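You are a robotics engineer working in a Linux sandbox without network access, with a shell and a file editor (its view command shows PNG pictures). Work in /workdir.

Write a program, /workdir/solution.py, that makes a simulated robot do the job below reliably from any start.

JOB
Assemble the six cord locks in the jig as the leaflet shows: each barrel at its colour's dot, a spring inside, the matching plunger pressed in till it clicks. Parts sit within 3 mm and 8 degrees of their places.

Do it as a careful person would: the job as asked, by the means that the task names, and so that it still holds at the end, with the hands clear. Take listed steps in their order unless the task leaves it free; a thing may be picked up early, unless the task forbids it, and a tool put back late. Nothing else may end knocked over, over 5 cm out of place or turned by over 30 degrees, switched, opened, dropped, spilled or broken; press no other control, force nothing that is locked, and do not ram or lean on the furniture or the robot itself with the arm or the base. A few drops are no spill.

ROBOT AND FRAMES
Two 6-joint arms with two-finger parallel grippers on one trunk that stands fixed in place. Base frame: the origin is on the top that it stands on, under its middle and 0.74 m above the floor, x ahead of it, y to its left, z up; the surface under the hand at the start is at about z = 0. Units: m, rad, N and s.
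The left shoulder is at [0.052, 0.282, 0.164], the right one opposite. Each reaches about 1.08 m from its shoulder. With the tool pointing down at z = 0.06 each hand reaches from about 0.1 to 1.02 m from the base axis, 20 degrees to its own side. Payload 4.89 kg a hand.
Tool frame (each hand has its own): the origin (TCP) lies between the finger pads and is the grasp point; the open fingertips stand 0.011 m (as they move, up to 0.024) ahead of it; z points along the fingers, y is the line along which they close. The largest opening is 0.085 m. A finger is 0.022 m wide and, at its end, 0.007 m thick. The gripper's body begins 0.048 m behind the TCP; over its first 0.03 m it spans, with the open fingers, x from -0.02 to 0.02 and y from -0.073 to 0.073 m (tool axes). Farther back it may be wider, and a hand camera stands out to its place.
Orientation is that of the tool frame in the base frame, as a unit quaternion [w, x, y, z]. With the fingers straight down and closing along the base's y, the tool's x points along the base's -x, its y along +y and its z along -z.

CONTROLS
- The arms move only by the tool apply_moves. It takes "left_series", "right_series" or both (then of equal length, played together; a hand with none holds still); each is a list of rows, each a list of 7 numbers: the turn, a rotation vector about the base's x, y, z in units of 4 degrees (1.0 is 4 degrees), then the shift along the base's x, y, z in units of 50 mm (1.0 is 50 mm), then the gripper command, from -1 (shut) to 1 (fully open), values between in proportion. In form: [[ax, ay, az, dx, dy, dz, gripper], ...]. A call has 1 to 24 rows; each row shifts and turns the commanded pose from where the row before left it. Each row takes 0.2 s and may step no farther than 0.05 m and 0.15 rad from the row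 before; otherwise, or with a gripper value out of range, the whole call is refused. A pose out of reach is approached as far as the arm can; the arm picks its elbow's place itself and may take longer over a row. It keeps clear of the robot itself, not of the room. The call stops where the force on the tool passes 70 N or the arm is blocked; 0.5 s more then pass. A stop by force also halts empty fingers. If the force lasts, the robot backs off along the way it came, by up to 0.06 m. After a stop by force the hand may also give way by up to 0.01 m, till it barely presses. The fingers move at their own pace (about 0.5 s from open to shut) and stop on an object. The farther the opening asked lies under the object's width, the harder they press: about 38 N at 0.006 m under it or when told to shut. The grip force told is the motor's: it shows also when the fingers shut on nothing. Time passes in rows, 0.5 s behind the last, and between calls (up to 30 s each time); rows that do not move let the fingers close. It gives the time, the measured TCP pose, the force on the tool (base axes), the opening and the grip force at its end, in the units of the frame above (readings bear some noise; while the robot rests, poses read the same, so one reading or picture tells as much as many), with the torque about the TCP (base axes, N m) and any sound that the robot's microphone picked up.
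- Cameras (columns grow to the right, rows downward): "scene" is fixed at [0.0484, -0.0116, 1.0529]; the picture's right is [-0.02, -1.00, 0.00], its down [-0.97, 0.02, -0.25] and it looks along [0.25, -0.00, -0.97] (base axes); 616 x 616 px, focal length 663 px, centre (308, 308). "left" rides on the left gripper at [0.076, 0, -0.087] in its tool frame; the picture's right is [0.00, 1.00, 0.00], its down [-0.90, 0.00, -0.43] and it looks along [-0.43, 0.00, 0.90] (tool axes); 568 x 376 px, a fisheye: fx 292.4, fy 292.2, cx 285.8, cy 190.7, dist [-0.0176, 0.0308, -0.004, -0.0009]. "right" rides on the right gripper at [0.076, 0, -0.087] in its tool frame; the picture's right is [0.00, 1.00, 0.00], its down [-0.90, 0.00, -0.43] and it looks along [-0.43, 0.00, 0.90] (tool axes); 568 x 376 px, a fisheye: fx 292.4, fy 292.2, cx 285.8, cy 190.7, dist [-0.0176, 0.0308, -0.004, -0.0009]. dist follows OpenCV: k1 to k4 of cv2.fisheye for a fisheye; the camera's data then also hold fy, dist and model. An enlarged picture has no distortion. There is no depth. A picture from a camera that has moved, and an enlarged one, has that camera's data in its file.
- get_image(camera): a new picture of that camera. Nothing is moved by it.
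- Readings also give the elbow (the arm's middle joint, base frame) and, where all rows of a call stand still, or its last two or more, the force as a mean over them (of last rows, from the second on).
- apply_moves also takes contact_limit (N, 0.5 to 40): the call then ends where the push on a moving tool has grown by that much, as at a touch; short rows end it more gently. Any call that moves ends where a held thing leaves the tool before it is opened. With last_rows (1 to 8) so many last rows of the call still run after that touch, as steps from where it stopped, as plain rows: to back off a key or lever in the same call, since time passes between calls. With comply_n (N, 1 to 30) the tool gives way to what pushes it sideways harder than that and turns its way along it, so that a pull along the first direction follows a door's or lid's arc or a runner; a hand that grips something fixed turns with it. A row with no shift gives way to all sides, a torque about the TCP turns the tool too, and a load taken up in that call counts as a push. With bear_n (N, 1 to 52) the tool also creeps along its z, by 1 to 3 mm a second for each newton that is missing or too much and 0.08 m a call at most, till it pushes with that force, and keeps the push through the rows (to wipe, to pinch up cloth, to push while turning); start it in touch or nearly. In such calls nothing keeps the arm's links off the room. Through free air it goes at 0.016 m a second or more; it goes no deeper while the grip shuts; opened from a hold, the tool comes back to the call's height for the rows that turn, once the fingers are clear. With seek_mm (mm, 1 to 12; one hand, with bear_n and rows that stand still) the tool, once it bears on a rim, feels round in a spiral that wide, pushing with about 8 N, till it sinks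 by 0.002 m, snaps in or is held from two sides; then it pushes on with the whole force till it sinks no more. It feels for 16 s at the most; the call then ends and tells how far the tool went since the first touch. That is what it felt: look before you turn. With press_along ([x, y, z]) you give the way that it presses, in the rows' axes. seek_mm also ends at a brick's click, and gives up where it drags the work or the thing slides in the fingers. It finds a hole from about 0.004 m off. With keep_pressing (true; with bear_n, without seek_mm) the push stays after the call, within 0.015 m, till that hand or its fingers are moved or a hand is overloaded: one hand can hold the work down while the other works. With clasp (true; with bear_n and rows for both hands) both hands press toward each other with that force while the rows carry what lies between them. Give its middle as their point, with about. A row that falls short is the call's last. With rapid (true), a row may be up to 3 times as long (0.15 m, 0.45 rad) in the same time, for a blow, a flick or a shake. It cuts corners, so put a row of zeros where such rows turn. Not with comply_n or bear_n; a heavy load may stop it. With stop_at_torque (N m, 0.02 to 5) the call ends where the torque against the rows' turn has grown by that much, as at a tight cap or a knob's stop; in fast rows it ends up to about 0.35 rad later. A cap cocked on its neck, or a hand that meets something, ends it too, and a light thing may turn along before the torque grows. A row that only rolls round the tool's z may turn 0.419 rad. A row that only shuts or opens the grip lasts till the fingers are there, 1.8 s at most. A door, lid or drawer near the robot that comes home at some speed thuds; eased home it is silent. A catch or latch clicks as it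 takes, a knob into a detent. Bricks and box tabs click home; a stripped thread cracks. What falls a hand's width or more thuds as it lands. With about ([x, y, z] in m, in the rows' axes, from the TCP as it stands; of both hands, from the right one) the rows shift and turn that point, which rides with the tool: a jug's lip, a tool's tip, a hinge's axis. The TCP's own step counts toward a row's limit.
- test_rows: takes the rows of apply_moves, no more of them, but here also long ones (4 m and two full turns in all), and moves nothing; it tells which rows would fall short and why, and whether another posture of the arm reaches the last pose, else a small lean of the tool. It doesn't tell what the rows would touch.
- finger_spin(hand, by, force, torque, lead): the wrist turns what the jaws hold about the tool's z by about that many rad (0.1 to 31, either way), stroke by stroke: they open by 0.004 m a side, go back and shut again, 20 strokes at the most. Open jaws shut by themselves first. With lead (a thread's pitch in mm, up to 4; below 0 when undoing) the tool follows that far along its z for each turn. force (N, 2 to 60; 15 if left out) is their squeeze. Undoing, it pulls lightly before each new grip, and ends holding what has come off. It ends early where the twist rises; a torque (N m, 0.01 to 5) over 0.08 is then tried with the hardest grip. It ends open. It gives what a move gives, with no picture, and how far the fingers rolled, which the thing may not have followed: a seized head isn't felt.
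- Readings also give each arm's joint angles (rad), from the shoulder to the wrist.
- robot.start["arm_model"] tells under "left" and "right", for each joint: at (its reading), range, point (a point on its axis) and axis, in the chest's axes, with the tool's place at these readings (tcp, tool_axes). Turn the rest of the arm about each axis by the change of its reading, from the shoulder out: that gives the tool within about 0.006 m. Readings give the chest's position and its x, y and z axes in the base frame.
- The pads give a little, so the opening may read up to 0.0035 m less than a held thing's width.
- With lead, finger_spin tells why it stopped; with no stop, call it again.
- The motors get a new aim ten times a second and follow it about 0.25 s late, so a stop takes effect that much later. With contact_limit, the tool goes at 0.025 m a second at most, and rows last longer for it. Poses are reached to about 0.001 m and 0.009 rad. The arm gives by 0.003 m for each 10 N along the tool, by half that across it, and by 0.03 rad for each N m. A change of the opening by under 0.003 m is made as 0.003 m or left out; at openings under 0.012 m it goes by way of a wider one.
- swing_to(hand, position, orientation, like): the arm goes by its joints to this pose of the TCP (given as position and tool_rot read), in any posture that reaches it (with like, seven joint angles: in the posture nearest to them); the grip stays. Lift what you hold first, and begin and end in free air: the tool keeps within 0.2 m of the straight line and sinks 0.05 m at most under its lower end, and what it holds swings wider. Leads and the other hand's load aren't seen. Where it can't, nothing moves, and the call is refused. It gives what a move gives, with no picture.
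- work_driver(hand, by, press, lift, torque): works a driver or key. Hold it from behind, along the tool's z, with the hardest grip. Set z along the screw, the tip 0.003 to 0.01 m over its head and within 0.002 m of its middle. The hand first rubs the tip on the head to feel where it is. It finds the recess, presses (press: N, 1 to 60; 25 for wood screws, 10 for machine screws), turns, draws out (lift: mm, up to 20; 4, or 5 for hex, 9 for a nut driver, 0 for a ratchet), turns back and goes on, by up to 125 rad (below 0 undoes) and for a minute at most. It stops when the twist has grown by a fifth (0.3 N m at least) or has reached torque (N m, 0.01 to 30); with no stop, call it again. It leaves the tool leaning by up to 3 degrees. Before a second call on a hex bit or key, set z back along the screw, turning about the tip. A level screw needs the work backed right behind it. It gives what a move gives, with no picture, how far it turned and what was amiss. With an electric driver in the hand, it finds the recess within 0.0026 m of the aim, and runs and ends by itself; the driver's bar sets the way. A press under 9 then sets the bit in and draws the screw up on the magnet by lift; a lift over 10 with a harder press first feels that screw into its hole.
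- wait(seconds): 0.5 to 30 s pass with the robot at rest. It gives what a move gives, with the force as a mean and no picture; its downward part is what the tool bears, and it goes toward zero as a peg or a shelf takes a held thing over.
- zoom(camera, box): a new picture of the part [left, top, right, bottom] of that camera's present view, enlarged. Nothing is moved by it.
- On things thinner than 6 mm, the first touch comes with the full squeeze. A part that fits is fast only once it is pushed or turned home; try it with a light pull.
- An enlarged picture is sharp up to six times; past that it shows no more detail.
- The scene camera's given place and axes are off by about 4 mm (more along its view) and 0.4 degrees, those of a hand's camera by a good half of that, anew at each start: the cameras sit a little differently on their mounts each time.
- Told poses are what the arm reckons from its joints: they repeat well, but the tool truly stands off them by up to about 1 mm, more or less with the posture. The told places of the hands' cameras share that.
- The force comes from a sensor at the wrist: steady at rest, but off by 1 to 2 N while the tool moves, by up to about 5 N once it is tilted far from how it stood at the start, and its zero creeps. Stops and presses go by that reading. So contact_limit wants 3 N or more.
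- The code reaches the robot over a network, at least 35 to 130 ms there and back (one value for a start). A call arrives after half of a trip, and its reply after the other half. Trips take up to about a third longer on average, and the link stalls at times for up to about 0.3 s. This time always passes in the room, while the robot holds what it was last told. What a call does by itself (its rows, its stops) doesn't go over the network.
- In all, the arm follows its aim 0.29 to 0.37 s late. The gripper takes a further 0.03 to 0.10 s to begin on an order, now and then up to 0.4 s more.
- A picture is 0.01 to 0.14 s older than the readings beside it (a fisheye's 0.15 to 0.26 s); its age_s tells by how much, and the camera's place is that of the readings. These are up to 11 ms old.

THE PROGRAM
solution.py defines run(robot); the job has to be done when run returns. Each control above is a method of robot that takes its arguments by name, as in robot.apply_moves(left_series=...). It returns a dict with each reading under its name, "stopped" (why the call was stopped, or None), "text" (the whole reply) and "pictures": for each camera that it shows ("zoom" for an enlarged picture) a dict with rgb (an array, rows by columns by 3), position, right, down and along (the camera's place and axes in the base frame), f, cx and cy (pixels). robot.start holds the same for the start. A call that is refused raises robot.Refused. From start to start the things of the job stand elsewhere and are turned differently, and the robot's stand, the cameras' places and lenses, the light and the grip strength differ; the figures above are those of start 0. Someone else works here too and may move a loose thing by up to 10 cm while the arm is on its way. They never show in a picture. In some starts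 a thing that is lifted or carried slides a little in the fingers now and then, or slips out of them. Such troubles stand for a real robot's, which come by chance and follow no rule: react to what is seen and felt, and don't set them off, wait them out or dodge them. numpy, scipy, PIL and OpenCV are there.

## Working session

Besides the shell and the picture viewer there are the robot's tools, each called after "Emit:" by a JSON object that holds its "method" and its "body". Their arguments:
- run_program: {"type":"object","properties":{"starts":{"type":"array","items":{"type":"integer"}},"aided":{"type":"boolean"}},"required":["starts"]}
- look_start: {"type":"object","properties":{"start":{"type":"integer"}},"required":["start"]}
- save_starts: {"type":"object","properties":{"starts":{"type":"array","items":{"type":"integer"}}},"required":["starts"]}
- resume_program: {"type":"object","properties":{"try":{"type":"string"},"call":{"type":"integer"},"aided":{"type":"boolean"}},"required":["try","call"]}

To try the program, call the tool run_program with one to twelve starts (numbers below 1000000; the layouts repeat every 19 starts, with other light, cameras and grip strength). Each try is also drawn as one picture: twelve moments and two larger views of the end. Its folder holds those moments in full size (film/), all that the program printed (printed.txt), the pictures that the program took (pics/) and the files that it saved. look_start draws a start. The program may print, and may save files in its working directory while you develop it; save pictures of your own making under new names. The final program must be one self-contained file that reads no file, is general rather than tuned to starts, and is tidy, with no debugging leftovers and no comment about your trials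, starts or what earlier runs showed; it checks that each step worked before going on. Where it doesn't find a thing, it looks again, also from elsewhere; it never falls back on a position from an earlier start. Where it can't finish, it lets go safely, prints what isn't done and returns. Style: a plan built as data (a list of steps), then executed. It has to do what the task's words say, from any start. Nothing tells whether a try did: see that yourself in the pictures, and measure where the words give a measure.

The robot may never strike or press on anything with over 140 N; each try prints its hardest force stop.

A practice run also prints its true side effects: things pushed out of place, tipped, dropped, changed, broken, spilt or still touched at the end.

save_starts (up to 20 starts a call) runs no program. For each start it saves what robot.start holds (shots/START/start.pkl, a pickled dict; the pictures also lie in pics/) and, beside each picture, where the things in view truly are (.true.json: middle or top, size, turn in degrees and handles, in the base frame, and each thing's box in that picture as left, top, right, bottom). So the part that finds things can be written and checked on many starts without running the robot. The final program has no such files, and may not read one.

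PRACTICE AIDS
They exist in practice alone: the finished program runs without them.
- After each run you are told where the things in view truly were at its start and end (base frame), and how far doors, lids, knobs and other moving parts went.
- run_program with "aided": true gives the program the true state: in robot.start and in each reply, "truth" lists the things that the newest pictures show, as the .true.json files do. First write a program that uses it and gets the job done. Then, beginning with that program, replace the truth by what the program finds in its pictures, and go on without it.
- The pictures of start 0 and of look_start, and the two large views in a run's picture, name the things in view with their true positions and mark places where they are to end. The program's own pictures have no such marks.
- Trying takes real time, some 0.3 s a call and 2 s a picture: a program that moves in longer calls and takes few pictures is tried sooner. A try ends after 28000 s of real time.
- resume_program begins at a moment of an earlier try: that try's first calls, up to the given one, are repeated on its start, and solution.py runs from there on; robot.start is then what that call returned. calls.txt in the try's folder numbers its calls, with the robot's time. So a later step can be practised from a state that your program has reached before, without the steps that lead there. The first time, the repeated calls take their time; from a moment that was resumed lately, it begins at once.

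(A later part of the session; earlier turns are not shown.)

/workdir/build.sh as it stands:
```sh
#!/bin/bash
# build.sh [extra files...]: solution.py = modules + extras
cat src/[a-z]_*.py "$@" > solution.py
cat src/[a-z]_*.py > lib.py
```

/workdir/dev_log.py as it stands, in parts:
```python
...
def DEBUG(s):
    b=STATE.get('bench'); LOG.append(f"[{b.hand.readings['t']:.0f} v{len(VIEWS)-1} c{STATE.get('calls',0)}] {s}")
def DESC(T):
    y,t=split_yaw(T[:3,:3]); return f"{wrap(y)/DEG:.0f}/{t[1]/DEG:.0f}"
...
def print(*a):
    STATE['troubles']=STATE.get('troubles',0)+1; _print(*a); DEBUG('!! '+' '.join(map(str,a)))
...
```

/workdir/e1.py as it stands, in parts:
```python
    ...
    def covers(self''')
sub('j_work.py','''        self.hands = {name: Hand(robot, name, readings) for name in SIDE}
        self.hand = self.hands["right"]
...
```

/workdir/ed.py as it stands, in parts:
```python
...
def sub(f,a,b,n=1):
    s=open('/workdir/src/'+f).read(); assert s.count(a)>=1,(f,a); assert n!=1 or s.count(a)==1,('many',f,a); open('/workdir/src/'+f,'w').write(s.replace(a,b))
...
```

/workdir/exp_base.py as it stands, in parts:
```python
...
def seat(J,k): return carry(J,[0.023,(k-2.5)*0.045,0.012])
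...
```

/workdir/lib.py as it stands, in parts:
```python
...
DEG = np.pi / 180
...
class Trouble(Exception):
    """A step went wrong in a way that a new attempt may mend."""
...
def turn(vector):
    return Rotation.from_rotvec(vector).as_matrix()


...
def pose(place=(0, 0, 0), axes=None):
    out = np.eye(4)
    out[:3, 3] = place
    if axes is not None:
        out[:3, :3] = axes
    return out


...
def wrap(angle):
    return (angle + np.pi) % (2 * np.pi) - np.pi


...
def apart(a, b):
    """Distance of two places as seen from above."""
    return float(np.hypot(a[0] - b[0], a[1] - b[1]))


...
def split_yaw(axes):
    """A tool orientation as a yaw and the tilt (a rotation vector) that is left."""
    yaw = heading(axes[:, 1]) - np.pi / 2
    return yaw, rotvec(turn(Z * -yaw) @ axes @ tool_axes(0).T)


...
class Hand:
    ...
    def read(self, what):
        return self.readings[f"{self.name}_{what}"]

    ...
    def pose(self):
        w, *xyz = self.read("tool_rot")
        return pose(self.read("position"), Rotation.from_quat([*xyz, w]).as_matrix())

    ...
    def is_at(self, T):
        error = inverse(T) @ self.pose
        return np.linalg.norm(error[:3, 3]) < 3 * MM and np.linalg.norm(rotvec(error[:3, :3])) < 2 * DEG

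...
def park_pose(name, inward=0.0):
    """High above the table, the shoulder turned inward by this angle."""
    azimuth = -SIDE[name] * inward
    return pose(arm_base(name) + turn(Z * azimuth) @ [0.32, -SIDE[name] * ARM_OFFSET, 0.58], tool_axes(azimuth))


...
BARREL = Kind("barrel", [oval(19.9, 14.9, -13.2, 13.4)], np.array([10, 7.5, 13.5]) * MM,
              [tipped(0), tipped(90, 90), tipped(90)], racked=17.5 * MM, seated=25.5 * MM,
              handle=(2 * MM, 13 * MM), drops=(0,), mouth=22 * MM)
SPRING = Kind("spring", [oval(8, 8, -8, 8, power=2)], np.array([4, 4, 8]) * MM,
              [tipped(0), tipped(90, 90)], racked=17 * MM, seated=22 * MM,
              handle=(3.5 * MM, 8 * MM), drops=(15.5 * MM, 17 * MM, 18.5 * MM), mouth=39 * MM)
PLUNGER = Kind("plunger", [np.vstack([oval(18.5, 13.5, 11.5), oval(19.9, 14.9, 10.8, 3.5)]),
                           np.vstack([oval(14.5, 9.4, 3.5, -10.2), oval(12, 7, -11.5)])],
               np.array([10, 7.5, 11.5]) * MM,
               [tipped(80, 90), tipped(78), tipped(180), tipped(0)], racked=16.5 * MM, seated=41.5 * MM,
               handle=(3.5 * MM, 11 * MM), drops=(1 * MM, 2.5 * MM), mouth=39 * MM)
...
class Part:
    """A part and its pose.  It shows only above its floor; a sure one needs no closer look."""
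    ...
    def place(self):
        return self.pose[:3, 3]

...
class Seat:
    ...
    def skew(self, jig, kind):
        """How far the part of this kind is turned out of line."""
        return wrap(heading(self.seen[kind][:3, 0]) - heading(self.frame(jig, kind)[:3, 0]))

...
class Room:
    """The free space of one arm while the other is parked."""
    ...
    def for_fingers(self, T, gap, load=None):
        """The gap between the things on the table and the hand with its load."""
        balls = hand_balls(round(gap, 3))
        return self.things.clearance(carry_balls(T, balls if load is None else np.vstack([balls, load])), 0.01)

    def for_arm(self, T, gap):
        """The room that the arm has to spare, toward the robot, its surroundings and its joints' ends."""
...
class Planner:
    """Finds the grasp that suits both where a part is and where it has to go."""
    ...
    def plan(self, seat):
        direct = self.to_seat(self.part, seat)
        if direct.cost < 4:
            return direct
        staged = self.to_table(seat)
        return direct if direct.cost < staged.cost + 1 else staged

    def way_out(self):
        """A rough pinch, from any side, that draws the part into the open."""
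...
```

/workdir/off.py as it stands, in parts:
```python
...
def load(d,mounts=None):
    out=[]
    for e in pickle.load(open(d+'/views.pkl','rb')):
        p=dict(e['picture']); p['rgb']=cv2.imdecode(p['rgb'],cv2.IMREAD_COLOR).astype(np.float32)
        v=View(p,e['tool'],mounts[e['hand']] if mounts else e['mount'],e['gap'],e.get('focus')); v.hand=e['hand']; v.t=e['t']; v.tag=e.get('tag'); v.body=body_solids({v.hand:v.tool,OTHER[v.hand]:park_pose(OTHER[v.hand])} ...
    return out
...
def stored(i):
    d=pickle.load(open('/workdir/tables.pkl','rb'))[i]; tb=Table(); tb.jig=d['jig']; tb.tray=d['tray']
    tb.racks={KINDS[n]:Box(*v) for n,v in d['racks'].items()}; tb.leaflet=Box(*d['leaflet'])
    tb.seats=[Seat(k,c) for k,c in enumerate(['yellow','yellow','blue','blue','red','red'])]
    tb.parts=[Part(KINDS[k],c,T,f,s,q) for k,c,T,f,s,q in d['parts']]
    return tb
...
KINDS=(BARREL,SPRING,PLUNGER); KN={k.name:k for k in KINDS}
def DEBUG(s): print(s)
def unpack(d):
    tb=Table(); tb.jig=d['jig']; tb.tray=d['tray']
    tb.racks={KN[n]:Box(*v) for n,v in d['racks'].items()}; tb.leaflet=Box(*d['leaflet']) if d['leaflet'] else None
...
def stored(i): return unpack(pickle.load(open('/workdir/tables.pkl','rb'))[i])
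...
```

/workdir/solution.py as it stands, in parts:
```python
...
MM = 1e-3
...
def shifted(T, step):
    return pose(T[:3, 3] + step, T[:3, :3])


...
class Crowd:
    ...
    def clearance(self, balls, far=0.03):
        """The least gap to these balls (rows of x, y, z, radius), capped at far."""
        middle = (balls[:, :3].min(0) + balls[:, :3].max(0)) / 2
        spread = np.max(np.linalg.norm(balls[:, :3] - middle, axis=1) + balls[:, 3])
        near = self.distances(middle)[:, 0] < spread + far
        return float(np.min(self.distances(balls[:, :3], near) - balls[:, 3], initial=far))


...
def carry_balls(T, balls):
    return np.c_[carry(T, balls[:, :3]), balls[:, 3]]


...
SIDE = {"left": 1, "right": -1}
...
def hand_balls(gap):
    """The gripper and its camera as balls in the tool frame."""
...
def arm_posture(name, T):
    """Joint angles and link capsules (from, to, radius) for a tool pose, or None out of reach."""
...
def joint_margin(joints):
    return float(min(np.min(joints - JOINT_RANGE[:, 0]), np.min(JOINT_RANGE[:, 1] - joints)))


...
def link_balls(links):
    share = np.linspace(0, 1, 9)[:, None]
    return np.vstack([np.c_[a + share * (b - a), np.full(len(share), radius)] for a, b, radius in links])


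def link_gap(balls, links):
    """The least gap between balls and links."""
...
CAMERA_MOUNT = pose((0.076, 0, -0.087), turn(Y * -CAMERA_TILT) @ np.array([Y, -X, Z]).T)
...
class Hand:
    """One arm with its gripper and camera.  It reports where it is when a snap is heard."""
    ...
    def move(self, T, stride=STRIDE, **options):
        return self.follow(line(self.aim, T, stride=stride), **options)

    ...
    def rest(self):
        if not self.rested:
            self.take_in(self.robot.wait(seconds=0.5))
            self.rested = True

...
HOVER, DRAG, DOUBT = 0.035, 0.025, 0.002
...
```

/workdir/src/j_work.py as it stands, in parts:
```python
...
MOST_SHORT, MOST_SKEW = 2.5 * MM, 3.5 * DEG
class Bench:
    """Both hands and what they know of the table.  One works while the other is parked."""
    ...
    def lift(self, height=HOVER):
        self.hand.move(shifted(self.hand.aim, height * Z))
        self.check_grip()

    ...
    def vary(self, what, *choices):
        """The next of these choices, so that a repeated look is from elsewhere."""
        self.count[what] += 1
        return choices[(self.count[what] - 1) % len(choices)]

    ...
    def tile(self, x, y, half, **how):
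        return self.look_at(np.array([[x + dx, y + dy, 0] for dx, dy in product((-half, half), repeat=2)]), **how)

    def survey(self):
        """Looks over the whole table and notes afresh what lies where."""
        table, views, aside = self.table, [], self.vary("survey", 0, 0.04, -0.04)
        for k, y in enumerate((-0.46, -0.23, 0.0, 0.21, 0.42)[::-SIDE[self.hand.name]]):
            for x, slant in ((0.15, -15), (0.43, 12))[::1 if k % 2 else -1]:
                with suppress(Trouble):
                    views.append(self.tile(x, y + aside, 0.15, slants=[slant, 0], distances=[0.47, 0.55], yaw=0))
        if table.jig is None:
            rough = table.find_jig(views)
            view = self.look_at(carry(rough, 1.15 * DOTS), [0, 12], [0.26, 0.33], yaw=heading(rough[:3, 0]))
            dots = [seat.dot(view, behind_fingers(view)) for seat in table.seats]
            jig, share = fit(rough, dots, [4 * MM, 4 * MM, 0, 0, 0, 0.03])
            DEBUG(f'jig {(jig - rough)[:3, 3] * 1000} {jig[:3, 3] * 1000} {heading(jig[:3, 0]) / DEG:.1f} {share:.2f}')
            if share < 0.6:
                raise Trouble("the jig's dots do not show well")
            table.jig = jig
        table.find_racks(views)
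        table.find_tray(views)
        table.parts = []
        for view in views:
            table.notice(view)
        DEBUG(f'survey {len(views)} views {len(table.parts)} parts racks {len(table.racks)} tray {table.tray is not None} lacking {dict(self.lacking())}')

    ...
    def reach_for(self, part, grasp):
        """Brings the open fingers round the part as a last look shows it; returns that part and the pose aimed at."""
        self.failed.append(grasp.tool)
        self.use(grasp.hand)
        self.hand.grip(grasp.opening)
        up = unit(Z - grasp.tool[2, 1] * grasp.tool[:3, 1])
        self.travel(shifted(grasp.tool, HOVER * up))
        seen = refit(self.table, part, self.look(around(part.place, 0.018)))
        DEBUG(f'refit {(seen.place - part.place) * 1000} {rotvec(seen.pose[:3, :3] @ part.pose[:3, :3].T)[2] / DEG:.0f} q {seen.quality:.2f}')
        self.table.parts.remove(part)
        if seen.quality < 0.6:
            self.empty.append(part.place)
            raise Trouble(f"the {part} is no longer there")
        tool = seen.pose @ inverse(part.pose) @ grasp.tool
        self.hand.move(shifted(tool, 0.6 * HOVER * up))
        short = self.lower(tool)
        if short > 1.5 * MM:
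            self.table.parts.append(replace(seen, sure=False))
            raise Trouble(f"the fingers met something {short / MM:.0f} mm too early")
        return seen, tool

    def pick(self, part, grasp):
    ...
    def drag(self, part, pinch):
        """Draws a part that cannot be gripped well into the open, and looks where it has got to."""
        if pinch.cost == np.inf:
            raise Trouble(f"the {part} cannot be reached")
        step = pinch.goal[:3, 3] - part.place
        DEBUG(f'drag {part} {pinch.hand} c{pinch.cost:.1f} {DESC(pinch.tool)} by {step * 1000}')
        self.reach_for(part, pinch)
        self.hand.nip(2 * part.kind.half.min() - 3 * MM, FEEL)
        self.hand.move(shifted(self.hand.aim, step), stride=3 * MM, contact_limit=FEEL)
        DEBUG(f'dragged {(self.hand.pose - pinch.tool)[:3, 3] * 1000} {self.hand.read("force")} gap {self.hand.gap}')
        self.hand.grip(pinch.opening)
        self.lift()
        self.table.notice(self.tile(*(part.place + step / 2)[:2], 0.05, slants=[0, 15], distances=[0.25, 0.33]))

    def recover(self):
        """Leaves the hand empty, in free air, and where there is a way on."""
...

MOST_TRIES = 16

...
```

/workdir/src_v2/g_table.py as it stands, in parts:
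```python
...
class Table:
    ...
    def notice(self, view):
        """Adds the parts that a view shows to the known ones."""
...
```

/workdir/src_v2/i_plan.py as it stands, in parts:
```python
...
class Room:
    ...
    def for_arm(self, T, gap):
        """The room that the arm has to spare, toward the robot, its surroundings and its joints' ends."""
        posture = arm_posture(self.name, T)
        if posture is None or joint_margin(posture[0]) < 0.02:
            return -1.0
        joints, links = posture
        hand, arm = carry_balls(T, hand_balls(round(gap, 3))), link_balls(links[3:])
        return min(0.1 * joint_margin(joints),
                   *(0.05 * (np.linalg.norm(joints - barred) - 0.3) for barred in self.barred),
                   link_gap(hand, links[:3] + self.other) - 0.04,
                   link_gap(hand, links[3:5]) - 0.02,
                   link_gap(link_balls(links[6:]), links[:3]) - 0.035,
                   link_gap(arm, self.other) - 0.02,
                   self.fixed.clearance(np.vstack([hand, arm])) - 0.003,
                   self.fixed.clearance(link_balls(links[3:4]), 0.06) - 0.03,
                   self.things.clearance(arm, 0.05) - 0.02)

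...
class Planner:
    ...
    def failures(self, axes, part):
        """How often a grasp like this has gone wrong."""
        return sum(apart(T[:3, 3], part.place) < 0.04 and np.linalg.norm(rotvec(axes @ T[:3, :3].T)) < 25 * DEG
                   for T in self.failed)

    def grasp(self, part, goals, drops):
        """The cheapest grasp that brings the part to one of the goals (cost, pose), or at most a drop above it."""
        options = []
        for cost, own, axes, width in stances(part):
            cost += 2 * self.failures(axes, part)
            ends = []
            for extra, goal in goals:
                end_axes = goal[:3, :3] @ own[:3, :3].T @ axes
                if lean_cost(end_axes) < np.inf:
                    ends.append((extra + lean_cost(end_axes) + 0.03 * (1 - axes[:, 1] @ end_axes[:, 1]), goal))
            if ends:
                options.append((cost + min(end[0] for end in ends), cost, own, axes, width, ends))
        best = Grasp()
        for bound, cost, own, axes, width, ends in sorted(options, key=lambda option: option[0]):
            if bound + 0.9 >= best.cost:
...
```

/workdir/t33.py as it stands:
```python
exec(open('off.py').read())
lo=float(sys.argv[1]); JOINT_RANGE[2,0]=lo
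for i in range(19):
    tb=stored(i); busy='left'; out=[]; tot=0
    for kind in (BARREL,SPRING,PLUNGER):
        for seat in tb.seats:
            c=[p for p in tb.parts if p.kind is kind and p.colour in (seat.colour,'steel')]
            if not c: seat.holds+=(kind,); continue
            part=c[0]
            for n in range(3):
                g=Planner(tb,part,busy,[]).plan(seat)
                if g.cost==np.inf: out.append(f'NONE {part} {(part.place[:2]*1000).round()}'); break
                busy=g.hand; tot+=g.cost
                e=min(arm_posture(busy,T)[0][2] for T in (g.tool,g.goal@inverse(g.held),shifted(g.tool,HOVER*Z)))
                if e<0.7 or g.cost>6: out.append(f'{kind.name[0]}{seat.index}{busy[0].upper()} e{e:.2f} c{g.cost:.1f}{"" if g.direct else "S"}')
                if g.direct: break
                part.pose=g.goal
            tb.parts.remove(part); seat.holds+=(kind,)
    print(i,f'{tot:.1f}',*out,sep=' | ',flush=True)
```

```bash
cd /workdir && cp -r src src_v3 && python3 - <<'E'
from ed import *
sub('j_work.py','''    def survey(self):
''','''    def look_round(self, place):
        """Notes what lies near this place by now."""
        slants = self.vary("round", [0, 15], [20, 0], [-20, 0])
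        self.table.notice(self.tile(*place[:2], 0.08, slants=slants, distances=[0.3, 0.38]))

    def survey(self):
''')
sub('j_work.py','''            self.table.parts.append(replace(seen, sure=False))
            raise Trouble(f"the fingers met''','''            self.table.parts.append(replace(seen, sure=False))
            self.lift()
            self.look_round(seen.place)
            raise Trouble(f"the fingers met''')
sub('j_work.py','''        self.table.notice(self.tile(*(part.place + step / 2)[:2], 0.05, slants=[0, 15], distances=[0.25, 0.33]))
''','''        self.look_round(part.place + step / 2)
''')
E
python3 - <<'E'
exec(open('off.py').read())
def desc(T):
    y,t=split_yaw(T[:3,:3]); return f"{wrap(y)/DEG:.0f}/{t[1]/DEG:.0f}"
tb=stored(14)
blue=min(tb.parts,key=lambda p:apart(p.place,(.191,.361)))
tb.parts=[p for p in tb.parts if p is blue or p.kind is not BARREL or p.colour=='red']
for s in tb.seats[:3]: s.holds=(BARREL,)
for moved in (0,1):
    if moved: tb.parts.append(Part(BARREL,'red',pose((.199,.394,blue.place[2]),turn(Z*-107*DEG)),blue.floor,True,1))
    failed=[]
    for k in range(4):
        P=Planner(tb,blue,'left',failed); g=P.plan(tb.seats[3])
        if g.cost==np.inf: print('none', P.way_out().cost); break
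        print(moved,g.hand,f'{g.cost:.1f}',desc(g.tool),g.direct,f'open {g.opening*1000:.0f}',f'arm {Room(tb,g.hand).for_arm(g.tool,g.opening)*1000:.1f} fingers {Room(tb,g.hand,blue).for_fingers(g.tool,g.opening)*1000:.1f}'); failed.append(g.tool)
E
sed -n '/def detect/,/def notice/p' src/g_table.py
```

```text
0 left 3.3 162/-30 True open 32 arm 13.1 fingers 10.0
0 left 3.8 -18/40 True open 32 arm 12.1 fingers 10.0
0 left 5.3 162/-30 True open 32 arm 13.1 fingers 10.0
0 left 5.6 162/-55 True open 32 arm 11.2 fingers 6.0
1 left 5.9 72/-55 False open 27 arm 2.6 fingers 6.1
1 left 7.9 72/-55 False open 27 arm 2.6 fingers 6.1
1 left 9.6 72/-55 False open 27 arm 2.6 fingers 6.1
1 left 11.6 72/-55 False open 27 arm 2.6 fingers 6.1
    def detect(self, view, colour):
        """The loose parts of this colour that a view shows."""
        score, hidden = self.evidence(view, colour)
        kinds, least = ([BARREL, PLUNGER], 130) if colour in COLOURS else ([SPRING], 25)
        left, found = score * (hidden == 0), []
        for pixel, count in blobs(left > 0.5):
            point = view.at_height(pixel, 0.01)
            scale = view.scale(point)
            area = count / (MM * scale) ** 2
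            while least < area < 1300 and self.covers(point) and view.shows(pixel, 0.012 * scale):
                guesses = [guess for kind in kinds for way in self.guesses(view, pixel, kind, colour) for guess in way]
                part = guesses and match(view, left, hidden, guesses, np.sqrt(area) * MM * 0.6)
                if not part or part.quality < 0.35:
                    break
                covered = view.mask(part.solids(), int(MM * scale))
                left, area = left * (covered == 0), area - covered.sum() / (MM * scale) ** 2
                found.append(replace(part, sure=part.sure and part.quality > 0.65))
        return found

    def notice(self, view):
```

```bash
cd /workdir; cat > dev_probe.py <<'E'


def run(robot):
    robot.start["pictures"].update(left=None, right=None)
    readings = dict(robot.start)
    name = min(SIDE, key=lambda n: readings[n + "_position"][2])
    hand = Hand(robot, name, readings, print)
    hand.asked = hand.gap
    take = hand.take_in
    def loud(reply):
        print([l for l in reply["text"].split("\n") if l.startswith((name + "_pos", name + "_force", name + "_joint")) or "stop" in l or "reach" in l or "short" in l])
        return take(reply)
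    top = hand.pose
    goal = shifted(top, -HOVER * Z)
    print(name, top[:3, 3])
    hand.move(shifted(goal, 0.6 * HOVER * Z))
    hand.take_in = loud
    hand.move(goal, stride=3 * MM, contact_limit=4)
    hand.rest()
    print("short", (hand.pose - goal)[:3, 3] * 1000)
    robot.get_image(camera="scene"); robot.get_image(camera=name)
E
./build.sh dev_probe.py
```

```text
(no output)
```

Emit:
{"method": "resume_program", "body": {"try": "053_start261", "call": 279}}

```text
start 261: the program crashed; ended at 418 s after 3 calls; force stops 0; side effects: none; picture: runs/055_start261/film.png
truly, at the start (base frame, m): red barrel middle [0.25, 0.383, 0.018], turned -106.0 degrees; small spring middle [0.212, 0.179, 0.017], turned -89.0 degrees; red barrel middle [0.228, 0.443, 0.018], turned -128.0 degrees; small spring middle [0.114, 0.213, 0.008], turned 38.0 degrees; blue barrel middle [0.191, 0.361, 0.018], turned -111.0 degrees; small spring middle [0.148, -0.016, 0.008], turned -90.0 degrees; blue barrel middle [0.269, 0.424, 0.018], turned -94.0 degrees; small spring middle [0.119, 0.055, 0.008], turned 112.0 degrees; yellow barrel middle [0.209, 0.402, 0.018], turned -120.0 degrees; small spring middle [0.167, 0.062, 0.008], turned -49.0 degrees; yellow barrel middle [0.231, 0.342, 0.018], turned -103.0 degrees; small spring middle [0.109, -0.012, 0.008], turned 70.0 degrees; red plunger middle [0.108, -0.125, 0.007], turned 129.0 degrees; red plunger middle [0.307, -0.265, 0.017], turned -90.0 degrees; blue plunger middle [0.239, -0.073, 0.007], turned 131.0 degrees; blue plunger middle [0.394, -0.069, 0.007], turned 145.0 degrees
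truly, at the end (base frame, m): red barrel middle [0.198, 0.395, 0.018], turned -107.0 degrees; red barrel middle [0.228, 0.443, 0.018], turned -128.0 degrees; blue barrel middle [0.19, 0.361, 0.018], turned -111.0 degrees; blue barrel middle [0.295, 0.047, 0.026], turned -90.0 degrees; yellow barrel middle [0.295, 0.003, 0.026], turned 90.0 degrees; yellow barrel middle [0.295, -0.043, 0.026], turned -90.0 degrees; red plunger middle [0.108, -0.125, 0.007], turned 129.0 degrees; red plunger middle [0.307, -0.265, 0.017], turned -90.0 degrees; blue plunger middle [0.239, -0.073, 0.007], turned 131.0 degrees; blue plunger middle [0.394, -0.069, 0.007], turned 145.0 degrees; yellow plunger middle [0.143, -0.161, 0.007], turned 14.0 degrees; yellow plunger middle [0.4, 0.011, 0.007], turned -14.0 degrees; barrel tray middle [0.23, 0.392, 0.006], turned -114.0 degrees; spring holder middle [0.213, 0.089, 0.007], turned -89.0 degrees; leaflet middle [0.542, 0.069, 0.133], turned -92.0 degrees
left [0.1861 0.3477 0.0738]
['left_position: [0.1866, 0.3476, 0.0442]', 'left_force: [0.1, 0.6, -1.6]', 'left_joint angles: [0.833, -0.072, 0.0, 2.759, 2.122, 2.402, 2.281]']
['left_position: [0.1866, 0.3476, 0.0442]', 'left_force: [0.2, 0.3, -1.5]', 'left_joint angles: [0.833, -0.072, 0.0, 2.759, 2.122, 2.402, 2.281]']
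Traceback (most recent call last):
  File "solution.py", line 2083, in run
    hand.move(goal, stride=3 * MM, contact_limit=4)
    ~~~~~~~~~^^^^^^^^^^^^^^^^^^^^^^^^^^^^^^^^^^^^^^
  File "solution.py", line 411, in move
    return self.follow(line(self.aim, T, stride=stride), **options)
           ~~~~~~~~~~~^^^^^^^^^^^^^^^^^^^^^^^^^^^^^^^^^^^^^^^^^^^^^
  File "solution.py", line 400, in follow
    if astray and not stopped and not self.adrift: DEBUG(f'SHORT {self.name} aim {aim[:3, 3] * 1000} {DESC(aim)} is {self.pose[:3, 3] * 1000} {DESC(self.pose)} J {np.round(self.read("joint angles"), 2).tolist()}')
                                                   ^^^^^
NameError: name 'DEBUG' is not defined
```

```bash
cd /workdir && python3 - <<'E'
s=open('dev_probe.py').read()
s=s.replace('print([l for l in reply["text"].split("\\n") if l.startswith((name + "_pos", name + "_force", name + "_joint")) or "stop" in l or "reach" in l or "short" in l])','print([l for l in reply["text"].split("\\n") if not l.startswith(("right_", "chest", "head", "left_t", "left_fi", "left_el"))])')
s=s.replace('def run(robot):','def DEBUG(s): print(s)\ndef DESC(T): return ""\ndef run(robot):')
s=s.replace('    robot.get_image(camera="scene"); robot.get_image(camera=name)\n','''    print(robot.test_rows(left_series=[[0,0,0,0,0,-0.04,-0.3]]*5)["text"])
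    hand.move(goal, stride=3 * MM, contact_limit=4)
    print("short", (hand.pose - goal)[:3, 3] * 1000)
''')
open('dev_probe.py','w').write(s)
E
./build.sh dev_probe.py
```

```text
(no output)
```

Emit:
{"method": "resume_program", "body": {"try": "053_start261", "call": 279}}

```text
start 261: the program ran to its end; ended at 420 s after 6 calls; force stops 0; side effects: none; picture: runs/056_start261/film.png
truly, at the start (base frame, m): red barrel middle [0.25, 0.383, 0.018], turned -106.0 degrees; small spring middle [0.212, 0.179, 0.017], turned -89.0 degrees; red barrel middle [0.228, 0.443, 0.018], turned -128.0 degrees; small spring middle [0.114, 0.213, 0.008], turned 38.0 degrees; blue barrel middle [0.191, 0.361, 0.018], turned -111.0 degrees; small spring middle [0.148, -0.016, 0.008], turned -90.0 degrees; blue barrel middle [0.269, 0.424, 0.018], turned -94.0 degrees; small spring middle [0.119, 0.055, 0.008], turned 112.0 degrees; yellow barrel middle [0.209, 0.402, 0.018], turned -120.0 degrees; small spring middle [0.167, 0.062, 0.008], turned -49.0 degrees; yellow barrel middle [0.231, 0.342, 0.018], turned -103.0 degrees; small spring middle [0.109, -0.012, 0.008], turned 70.0 degrees; red plunger middle [0.108, -0.125, 0.007], turned 129.0 degrees; red plunger middle [0.307, -0.265, 0.017], turned -90.0 degrees; blue plunger middle [0.239, -0.073, 0.007], turned 131.0 degrees; blue plunger middle [0.394, -0.069, 0.007], turned 145.0 degrees
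truly, at the end (base frame, m): red barrel middle [0.198, 0.395, 0.018], turned -107.0 degrees; red barrel middle [0.228, 0.443, 0.018], turned -128.0 degrees; blue barrel middle [0.19, 0.361, 0.018], turned -111.0 degrees; blue barrel middle [0.295, 0.047, 0.026], turned -90.0 degrees; yellow barrel middle [0.295, 0.003, 0.026], turned 90.0 degrees; yellow barrel middle [0.295, -0.043, 0.026], turned -90.0 degrees; red plunger middle [0.108, -0.125, 0.007], turned 129.0 degrees; red plunger middle [0.307, -0.265, 0.017], turned -90.0 degrees; blue plunger middle [0.239, -0.073, 0.007], turned 131.0 degrees; blue plunger middle [0.394, -0.069, 0.007], turned 145.0 degrees; yellow plunger middle [0.143, -0.161, 0.007], turned 14.0 degrees; yellow plunger middle [0.4, 0.011, 0.007], turned -14.0 degrees; barrel tray middle [0.23, 0.392, 0.006], turned -114.0 degrees; spring holder middle [0.213, 0.089, 0.007], turned -89.0 degrees; leaflet middle [0.542, 0.069, 0.133], turned -92.0 degrees
left [0.186  0.3478 0.0741]
['t: 417.2', 'left_position: [0.1864, 0.3475, 0.044]', 'left_force: [0.1, 0.6, -1.6]', 'left_joint angles: [0.833, -0.072, 0.0, 2.759, 2.122, 2.402, 2.281]', "left joints allow a turn about the tool's z of: [0.175, -0.698]"]
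['t: 418.2', 'left_position: [0.1864, 0.3475, 0.044]', 'left_force: [0.2, 0.3, -1.5]', 'left_mean force: [0.01, 0.37, -1.51]', 'left_joint angles: [0.833, -0.072, 0.0, 2.759, 2.122, 2.402, 2.281]']
SHORT left aim [186.  347.8  39.1]  is [186.4 347.5  44. ]  J [0.83, -0.07, 0.0, 2.76, 2.12, 2.4, 2.28]
short [ 0.4 -0.3  4.9]
every row is in reach
['t: 419.4', 'left_position: [0.1864, 0.3475, 0.044]', 'left_force: [0.0, 0.3, -1.4]', 'left_joint angles: [0.833, -0.072, 0.0, 2.759, 2.122, 2.402, 2.281]', "left joints allow a turn about the tool's z of: [0.175, -0.698]"]
['t: 420.4', 'left_position: [0.1864, 0.3475, 0.044]', 'left_force: [0.1, 0.3, -1.4]', 'left_mean force: [0.02, 0.37, -1.51]', 'left_joint angles: [0.833, -0.072, 0.0, 2.759, 2.122, 2.402, 2.281]']
SHORT left aim [186.  347.8  39.1]  is [186.4 347.5  44. ]  J [0.83, -0.07, 0.0, 2.76, 2.12, 2.4, 2.28]
short [ 0.4 -0.3  4.9]
```

```bash
cd /workdir && cp final_v3.py solution.py && python3 - <<'E'
exec(open('off.py').read())
run='runs/053_start261'
tb=stored(14); R=Room(tb,'left')
def terms(T,gap=0.027):
    joints,links=arm_posture('left',T); hand,arm=carry_balls(T,hand_balls(gap)),link_balls(links[3:])
    return np.round(joints,3), np.round(1000*np.array([0.1*joint_margin(joints),link_gap(hand,links[:3]+R.other)-0.04,link_gap(hand,links[3:5])-0.02,link_gap(link_balls(links[6:]),links[:3])-0.035,R.fixed.clearance(np.vstack([hand,arm]))-0.003,R.things.clearance(arm,0.05)-0.02]),1),[round(1000*link_gap(hand,[l])) for l in links[:5]],[round(1000*link_gap(link_balls(links[6:]),[l])) for l in links[:5]]
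for n in (320,340,448):
    j=json.load(open(f'{run}/pics/{n}_zoom.json'))
    told=Rotation.from_matrix(np.c_[j['right'],j['down'],j['along']]).as_matrix(); axes=told@CAMERA_MOUNT[:3,:3].T
    T=pose(np.array(j['position'])-axes@CAMERA_MOUNT[:3,3],axes)
    for z in (T[2,3],0.05,0.044,0.039): print(n,round(z,3),*terms(shifted(T,(z-T[2,3])*Z)))
E
grep -h SHORT runs/0[234]*/log.txt runs/05*/log.txt | cut -c1-200 | awk '{$1="";$2="";$3="";print}' | head -30
```

```text
320 0.075 [ 0.83  -0.233  2.717  1.92   2.401  2.279] [14.3  1.7 13.4 21.9 27.  30. ] [42, 49, 96, 401, 33] [101, 66, 57, 276, 43]
320 0.05 [ 0.83  -0.11   2.752  2.077  2.401  2.279] [10.8  1.7 13.4  8.4 27.  30. ] [42, 58, 103, 405, 33] [93, 51, 43, 277, 43]
320 0.044 [ 0.83  -0.077  2.759  2.118  2.401  2.279] [10.1  1.7 13.4  5.5 27.  30. ] [42, 61, 106, 406, 33] [91, 48, 40, 277, 43]
320 0.039 [ 0.83  -0.048  2.764  2.152  2.401  2.279] [ 9.6  1.7 13.4  3.2 27.  30. ] [42, 64, 108, 406, 33] [90, 45, 38, 278, 43]
340 0.072 [ 0.831 -0.209  2.707  1.913  2.386  2.312] [15.3  2.9 14.4 25.7 27.  30. ] [43, 52, 96, 401, 34] [104, 70, 61, 276, 43]
340 0.05 [ 0.831 -0.104  2.736  2.046  2.386  2.312] [12.4  2.9 14.4 14.2 27.  30. ] [43, 60, 103, 405, 34] [98, 57, 49, 277, 43]
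340 0.044 [ 0.831 -0.072  2.743  2.085  2.386  2.312] [11.7  2.9 14.4 11.3 27.  30. ] [43, 63, 105, 406, 34] [96, 54, 46, 277, 43]
340 0.039 [ 0.831 -0.045  2.749  2.118  2.386  2.312] [11.1  2.9 14.4  9.1 27.  30. ] [43, 66, 107, 406, 34] [95, 52, 44, 277, 43]
448 0.073 [ 0.828 -0.22   2.712  1.923  2.395  2.29 ] [14.8  3.4 13.8 23.7 27.  30. ] [43, 51, 97, 402, 34] [103, 68, 59, 276, 43]
448 0.05 [ 0.828 -0.106  2.744  2.069  2.395  2.29 ] [11.6  3.4 13.8 11.2 27.  30. ] [43, 60, 104, 405, 34] [96, 54, 46, 277, 43]
448 0.044 [ 0.828 -0.073  2.751  2.108  2.395  2.29 ] [10.9  3.4 13.8  8.3 27.  30. ] [43, 63, 106, 406, 34] [94, 51, 43, 277, 43]
448 0.039 [ 0.828 -0.045  2.757  2.142  2.395  2.29 ] [10.3  3.4 13.8  6.  27.  30. ] [43, 65, 108, 406, 34] [92, 48, 41, 277, 43]
   SHORT left aim [243. 40.9 83.9] -94/20 is [239.2 43.4 80.5] -94/20 J [0.94, 0.17, 0.0, 2.09, 2.0, 1.81, -0.66] t: 186.6
   SHORT right aim [244.4 -40.9 101.2] 90/-0 is [244.1 -41.6 93.9] 90/-0 J [0.79, -0.0, 0.0, 2.27, 2.27, 1.57, -0.78] t: 523.8
   SHORT right aim [245.2 5.3 101.1] 90/0 is [244.2 4.8 93.3] 90/0 J [0.87, 0.1, 0.0, 2.16, 2.26, 1.57, -0.7] t: 612.5
   SHORT right aim [245.8 49.8 101. ] -0/-0 is [244.4 48.5 87.7] -0/-0 J [0.93, 0.2, 0.0, 2.07, 2.27, 1.57, 0.93] t: 695.2
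   SHORT right aim [245. 95.2 101.2] -0/-0 is [244.9 93.8 92.7] -0/-0 J [0.98, 0.28, 0.0, 1.94, 2.22, 1.57, 0.98] t: 743.7
   SHORT left aim [246. 139.3 101.3] 0/-0 is [244.7 139.7 94.6] 0/-0 J [0.58, -0.24, 0.0, 2.47, 2.23, 1.57, 0.58] t: 790.0
   SHORT left aim [245.8 182.5 101.3] 0/0 is [244.7 183.6 95.2] 0/0 J [0.44, -0.37, 0.0, 2.55, 2.17, 1.57, 0.44] t: 852.9
   SHORT right aim [200.8 270.4 76.3] 72/10 is [207. 250.6 87.5] 74/10 J [1.17, 0.65, 0.0, 1.33, 1.82, 1.59, -0.12] t: 224.0
   SHORT right aim [320.5 -98.4 71.7] 91/-0 is [319.1 -98.7 66.6] 91/0 J [0.56, 0.04, 0.0, 2.33, 2.37, 1.57, -1.03] t: 1159.9
   SHORT right aim [ 425.6 -177.1 71.4] -0/-1 is [ 425.3 -178. 65.6] -0/-0 J [0.28, 0.1, 0.0, 2.27, 2.37, 1.58, 0.28] t: 973.8
   SHORT right aim [295.3 95.6 84.1] 95/-10 is [295.2 95.7 79.2] 95/-10 J [0.85, 0.3, 0.0, 2.01, 2.43, 1.44, -0.81] t: 210.5
   SHORT right aim [329.6 -43.4 99.2] 5/-40 is [329.5 -43.5 96. ] 5/-40 J [0.91, 0.21, 0.0, 2.45, 3.18, 2.07, 0.7] t: 510.7
   SHORT right aim [328.6 181.4 97. ] 5/-45 is [328.4 181. 93.1] 6/-45 J [1.18, 0.58, 0.0, 1.86, 2.88, 2.24, 0.92] t: 823.6
   SHORT left aim [310.8 -95.7 98.7] 9/40 is [309.5 -94.7 95.4] 9/40 J [0.67, 0.5, 0.0, 1.63, 1.61, 1.08, 0.69] t: 581.4
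   SHORT right aim [348.2 -37.9 118.7] 5/13 is [348.1 -38.2 115.4] 5/13 J [0.58, 0.17, 0.0, 1.97, 1.94, 1.46, 0.48] t: 579.4
   SHORT right aim [ 380. -286. 580.] 0/0 is [ 380.2 -286.1 576.6] 0/0 J [-0.0, -0.21, 0.0, 1.12, 0.9, 1.57, -0.0] t: 968.3
   SHORT left aim [349.9 -42.6 118.7] 5/13 is [349.4 -43.2 115.5] 5/13 J [0.69, 0.29, 0.0, 1.82, 1.95, 1.41, 0.77] t: 122.6
   SHORT right aim [295.1 -1.9 84.4] 97/-0 is [295.2 -2.2 80.6] 97/-0 J [0.77, 0.16, 0.0, 2.14, 2.3, 1.57, -0.92] t: 235.2
   SHORT right aim [279.8 -48.7 99. ] 5/-41 is [280.2 -48.8 95.8] 6/-40 J [1.01, 0.16, 0.0, 2.51, 3.16, 2.1, 0.78] t: 599.7
   SHORT right aim [ 205.4 -320.2 77.2] -162/-20 is [ 203.8 -319. 79.6] -162/-20 J [-0.04, -0.55, 0.0, 2.62, 1.74, 1.69, 2.81] t: 765.7
   SHORT left aim [251.4 182.7 84.4] 180/-20 is [248.8 184.6 85.1] 180/-20 J [0.33, -0.17, 0.0, 2.4, 1.89, 1.46, -2.84]
   SHORT right aim [260. -0. 85.] -21/40 is [262.5 -0.4 87.1] -21/40 J [0.54, 0.24, 0.0, 2.05, 1.81, 1.04, 0.77]
   SHORT left aim [ 210.3 -340.1 72.1] -54/35 is [ 208.4 -331.4 73.3] -54/35 J [1.16, 1.34, 0.0, 0.05, 0.8, 1.45, 0.18]
```

```bash
cd /workdir && python3 - <<'E'
from ed import *
sub('i_plan.py','links[:3]) - 0.035,','links[:3]) - 0.042,')
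sub('i_plan.py','''            cost += 2 * self.failures(axes, part)
            ends = []
''','''            failures, ends = self.failures(axes, part), []
            cost += 2 * failures if failures < 3 else np.inf
''')
s=open('src/j_work.py').read()
s=s[:s.index('MOST_TRIES = 16')]+'''MOST_TRIES, PATIENCE = 16, 4
PREPARING, BARRELS, SPRINGS, PLUNGERS, CHECKING, FINISHING = range(6)


@dataclass
class Step:
    """Something to do, the test of whether it is done, and the step that has to be done before."""
    stage: int
    name: str
    action: Callable
    is_done: Callable
    after: object = None
    tries: int = 0

    def is_due(self):
        return self.tries < MOST_TRIES and not self.is_done() and (self.after is None or self.after.is_done())

    def rank(self):
        """A step that keeps failing lets the others of its stage go first, as they may clear its way."""
        return self.stage, self.tries // PATIENCE


def make_plan(bench):
    """The steps in the leaflet's order."""
    table = bench.table
    ready = Step(PREPARING, "get ready", bench.get_ready, lambda: table.leaflet is not None)
    survey = Step(PREPARING, "find the jig and the parts", bench.survey, lambda: table.jig is not None, ready)
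    clear = Step(FINISHING, "clear the hands", bench.park, lambda: bench.hand.is_at(park_pose(bench.hand.name)))

    def steps_for(seat):
        where = f"in seat {seat.index + 1}"

        def fitting(stage, kind, after):
            return Step(stage, f"set the {kind.name} {where}", partial(bench.fit_part, seat),
                        lambda: kind in seat.holds, after)

        def straightening(kind, after):
            return Step(after.stage, f"straighten the {kind.name} {where}", partial(bench.straighten, seat, kind),
                        lambda: kind in seat.seen and abs(seat.skew(table.jig, kind)) < MOST_SKEW, after)

        barrel = fitting(BARRELS, BARREL, survey)
        spring = fitting(SPRINGS, SPRING, barrel)
        plunger = fitting(PLUNGERS, PLUNGER, spring)
        press = Step(PLUNGERS, f"press the plunger {where}", partial(bench.press, seat), lambda: seat.clicked, plunger)
        check = Step(CHECKING, f"check the lock {where}", partial(bench.check, seat), lambda: seat.checked, press)
        return [barrel, straightening(BARREL, barrel), spring, plunger, straightening(PLUNGER, plunger), press, check]

    work = [step for seat in table.seats for step in steps_for(seat)]
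    return sorted([ready, survey, *work, clear], key=Step.rank)


def run(robot):
    bench = Bench(robot)
    plan = make_plan(bench)
    while step := min(filter(Step.is_due, plan), key=Step.rank, default=None):
        step.tries += 1
        try:
            step.action()
        except Exception as trouble:    # whatever went wrong, the hand is made safe before the next attempt
            print(f"{step.name}: {trouble}")
            bench.recover()
    undone = [step.name for step in plan if not step.is_done()]
    print("Not done: " + "; ".join(undone) if undone else "All six cord locks are assembled.")
'''
open('src/j_work.py','w').write(s)
E
cat > t34.py <<'E'
exec(open('off.py').read())
def desc(T):
    y,t=split_yaw(T[:3,:3]); return f"{wrap(y)/DEG:.0f}/{t[1]/DEG:.0f}"
tb=stored(14)
blue=min(tb.parts,key=lambda p:apart(p.place,(.191,.361)))
tb.parts=[p for p in tb.parts if p is blue or p.kind is not BARREL or p.colour=='red']
for s in tb.seats[:3]: s.holds=(BARREL,)
for moved in (0,1):
    if moved: tb.parts.append(Part(BARREL,'red',pose((.199,.394,blue.place[2]),turn(Z*-107*DEG)),blue.floor,True,1))
    failed=[]
    for k in range(4):
        P=Planner(tb,blue,'left',failed); g=P.plan(tb.seats[3])
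        if g.cost==np.inf: w=P.way_out(); print('none; way out', w.cost, w.hand, w.tool is not None and desc(w.tool)); break
        print(moved,g.hand,f'{g.cost:.1f}',desc(g.tool),g.direct,f'open {g.opening*1000:.0f}',f'arm {Room(tb,g.hand).for_arm(g.tool,g.opening)*1000:.1f} fingers {Room(tb,g.hand,blue).for_fingers(g.tool,g.opening)*1000:.1f}'); failed.append(g.tool)
class B:
    table=tb
    def __getattr__(s,n): return print
print([s.name for s in make_plan(B())][:18])
E
(python3 t34.py > v/t34.txt 2>&1 & python3 t33.py 0.3 > v/e30.txt 2>&1; wait); cat v/t34.txt; paste v/e25.txt v/e30.txt
```

```text
0 left 3.3 162/-30 True open 32 arm 13.1 fingers 10.0
0 left 3.8 -18/40 True open 32 arm 12.1 fingers 10.0
0 left 5.3 162/-30 True open 32 arm 13.1 fingers 10.0
0 left 5.6 162/-55 True open 32 arm 11.2 fingers 6.0
1 left 6.8 72/-55 False open 27 arm 2.6 fingers 6.1
1 left 8.5 72/-55 False open 27 arm 2.6 fingers 6.1
1 left 10.5 72/-55 False open 27 arm 2.6 fingers 6.1
none; way out 0.881411519361868 left -75/40
['get ready', 'find the jig and the parts', 'set the barrel in seat 1', 'straighten the barrel in seat 1', 'set the barrel in seat 2', 'straighten the barrel in seat 2', 'set the barrel in seat 3', 'straighten the barrel in seat 3', 'set the barrel in seat 4', 'straighten the barrel in seat 4', 'set the barrel in seat 5', 'straighten the barrel in seat 5', 'set the barrel in seat 6', 'straighten the barrel in seat 6', 'set the spring in seat 1', 'set the spring in seat 2', 'set the spring in seat 3', 'set the spring in seat 4']
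0 | 18.2 | NONE yellow plunger [ 359. -198.]	0 | 18.4 | NONE yellow plunger [ 359. -198.]
1 | 22.5	1 | 22.3
2 | 30.6	2 | 30.5
3 | 27.7	3 | 27.8
4 | 25.1	4 | 25.2
5 | 22.5	5 | 22.4
6 | 26.4	6 | 27.3
7 | 35.4 | b0R e0.57 c2.1	7 | 35.2 | b0R e0.57 c2.1
8 | 29.8	8 | 30.1
9 | 37.4	9 | 37.9
10 | 25.8	10 | 26.0
11 | 33.7	11 | 33.1
12 | 36.8	12 | 36.8
13 | 24.2	13 | 24.6
14 | 42.2	14 | 42.6
15 | 24.9	15 | 24.9
16 | 25.7	16 | 26.2
17 | 27.5	17 | 27.2
18 | 38.3	18 | 38.4
```

```bash
cd /workdir && ./build.sh dev_log.py
```

```text
(no output)
```

Emit:
{"method": "run_program", "body": {"starts": [261,247]}}

```text
start 261: the program ran to its end; ended at 1181 s after 878 calls; force stops 0; side effects: none; picture: runs/057_start261/film.png
truly, at the start (base frame, m): red barrel middle [0.25, 0.383, 0.018], turned -106.0 degrees; small spring middle [0.212, 0.179, 0.017], turned -89.0 degrees; red barrel middle [0.228, 0.443, 0.018], turned -128.0 degrees; small spring middle [0.114, 0.213, 0.008], turned 38.0 degrees; blue barrel middle [0.191, 0.361, 0.018], turned -111.0 degrees; small spring middle [0.148, -0.016, 0.008], turned -90.0 degrees; blue barrel middle [0.269, 0.424, 0.018], turned -94.0 degrees; small spring middle [0.119, 0.055, 0.008], turned 112.0 degrees; yellow barrel middle [0.209, 0.402, 0.018], turned -120.0 degrees; small spring middle [0.167, 0.062, 0.008], turned -49.0 degrees; yellow barrel middle [0.231, 0.342, 0.018], turned -103.0 degrees; small spring middle [0.109, -0.012, 0.008], turned 70.0 degrees; red plunger middle [0.108, -0.125, 0.007], turned 129.0 degrees; red plunger middle [0.307, -0.265, 0.017], turned -90.0 degrees; blue plunger middle [0.239, -0.073, 0.007], turned 131.0 degrees; blue plunger middle [0.394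, -0.069, 0.007], turned 145.0 degrees
truly, at the end (base frame, m): red barrel middle [0.295, 0.137, 0.026], turned -90.0 degrees; red barrel middle [0.295, 0.182, 0.026], turned -87.0 degrees; blue barrel middle [0.295, 0.093, 0.026], turned 88.0 degrees; blue barrel middle [0.295, 0.048, 0.026], turned -87.0 degrees; yellow barrel middle [0.295, 0.003, 0.026], turned 88.0 degrees; yellow barrel middle [0.295, -0.043, 0.026], turned -92.0 degrees; red plunger middle [0.295, 0.182, 0.042], turned -90.0 degrees; red plunger middle [0.295, 0.137, 0.042], turned -90.0 degrees; blue plunger middle [0.295, 0.093, 0.042], turned 87.0 degrees; blue plunger middle [0.295, 0.048, 0.042], turned 90.0 degrees; yellow plunger middle [0.295, 0.003, 0.042], turned 90.0 degrees; yellow plunger middle [0.295, -0.043, 0.042], turned 90.0 degrees
set the plunger in seat 6: it does not sit in its seat
set the plunger in seat 6: it does not sit in its seat
All six cord locks are assembled.

start 247: the program ran to its end; ended at 888 s after 663 calls; force stops 0; side effects: none; picture: runs/057_start247/film.png
truly, at the start (base frame, m): red barrel middle [0.256, 0.249, 0.018], turned -50.0 degrees; red barrel middle [0.194, 0.263, 0.018], turned -72.0 degrees; blue barrel middle [0.242, 0.187, 0.018], turned -55.0 degrees; blue barrel middle [0.232, 0.287, 0.018], turned -38.0 degrees; yellow barrel middle [0.218, 0.225, 0.018], turned -64.0 degrees; yellow barrel middle [0.28, 0.211, 0.018], turned -47.0 degrees; red plunger middle [0.234, -0.277, 0.007], turned 139.0 degrees; red plunger middle [0.527, -0.317, 0.007], turned 27.0 degrees; blue plunger middle [0.312, -0.275, 0.017], turned -90.0 degrees; blue plunger middle [0.357, -0.32, 0.017], turned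 -90.0 degrees; yellow plunger middle [0.243, -0.333, 0.007], turned 93.0 degrees; yellow plunger middle [0.358, -0.197, 0.009], turned 115.0 degrees; leaflet middle [0.575, 0.025, 0.133], turned -90.0 degrees; plunger holder middle [0.335, -0.32, 0.008], turned -90.0 degrees
truly, at the end (base frame, m): red barrel middle [0.345, 0.083, 0.026], turned 89.0 degrees; red barrel middle [0.345, 0.038, 0.026], turned 90.0 degrees; blue barrel middle [0.345, -0.007, 0.026], turned 90.0 degrees; blue barrel middle [0.345, -0.052, 0.026], turned 93.0 degrees; yellow barrel middle [0.345, -0.097, 0.026], turned 92.0 degrees; yellow barrel middle [0.345, -0.142, 0.026], turned -90.0 degrees; red plunger middle [0.345, 0.038, 0.042], turned 91.0 degrees; red plunger middle [0.345, 0.083, 0.042], turned 91.0 degrees; blue plunger middle [0.345, -0.007, 0.042], turned -90.0 degrees; blue plunger middle [0.345, -0.052, 0.042], turned -89.0 degrees; yellow plunger middle [0.345, -0.097, 0.042], turned 90.0 degrees; yellow plunger middle [0.345, -0.142, 0.042], turned 91.0 degrees
All six cord locks are assembled.
```

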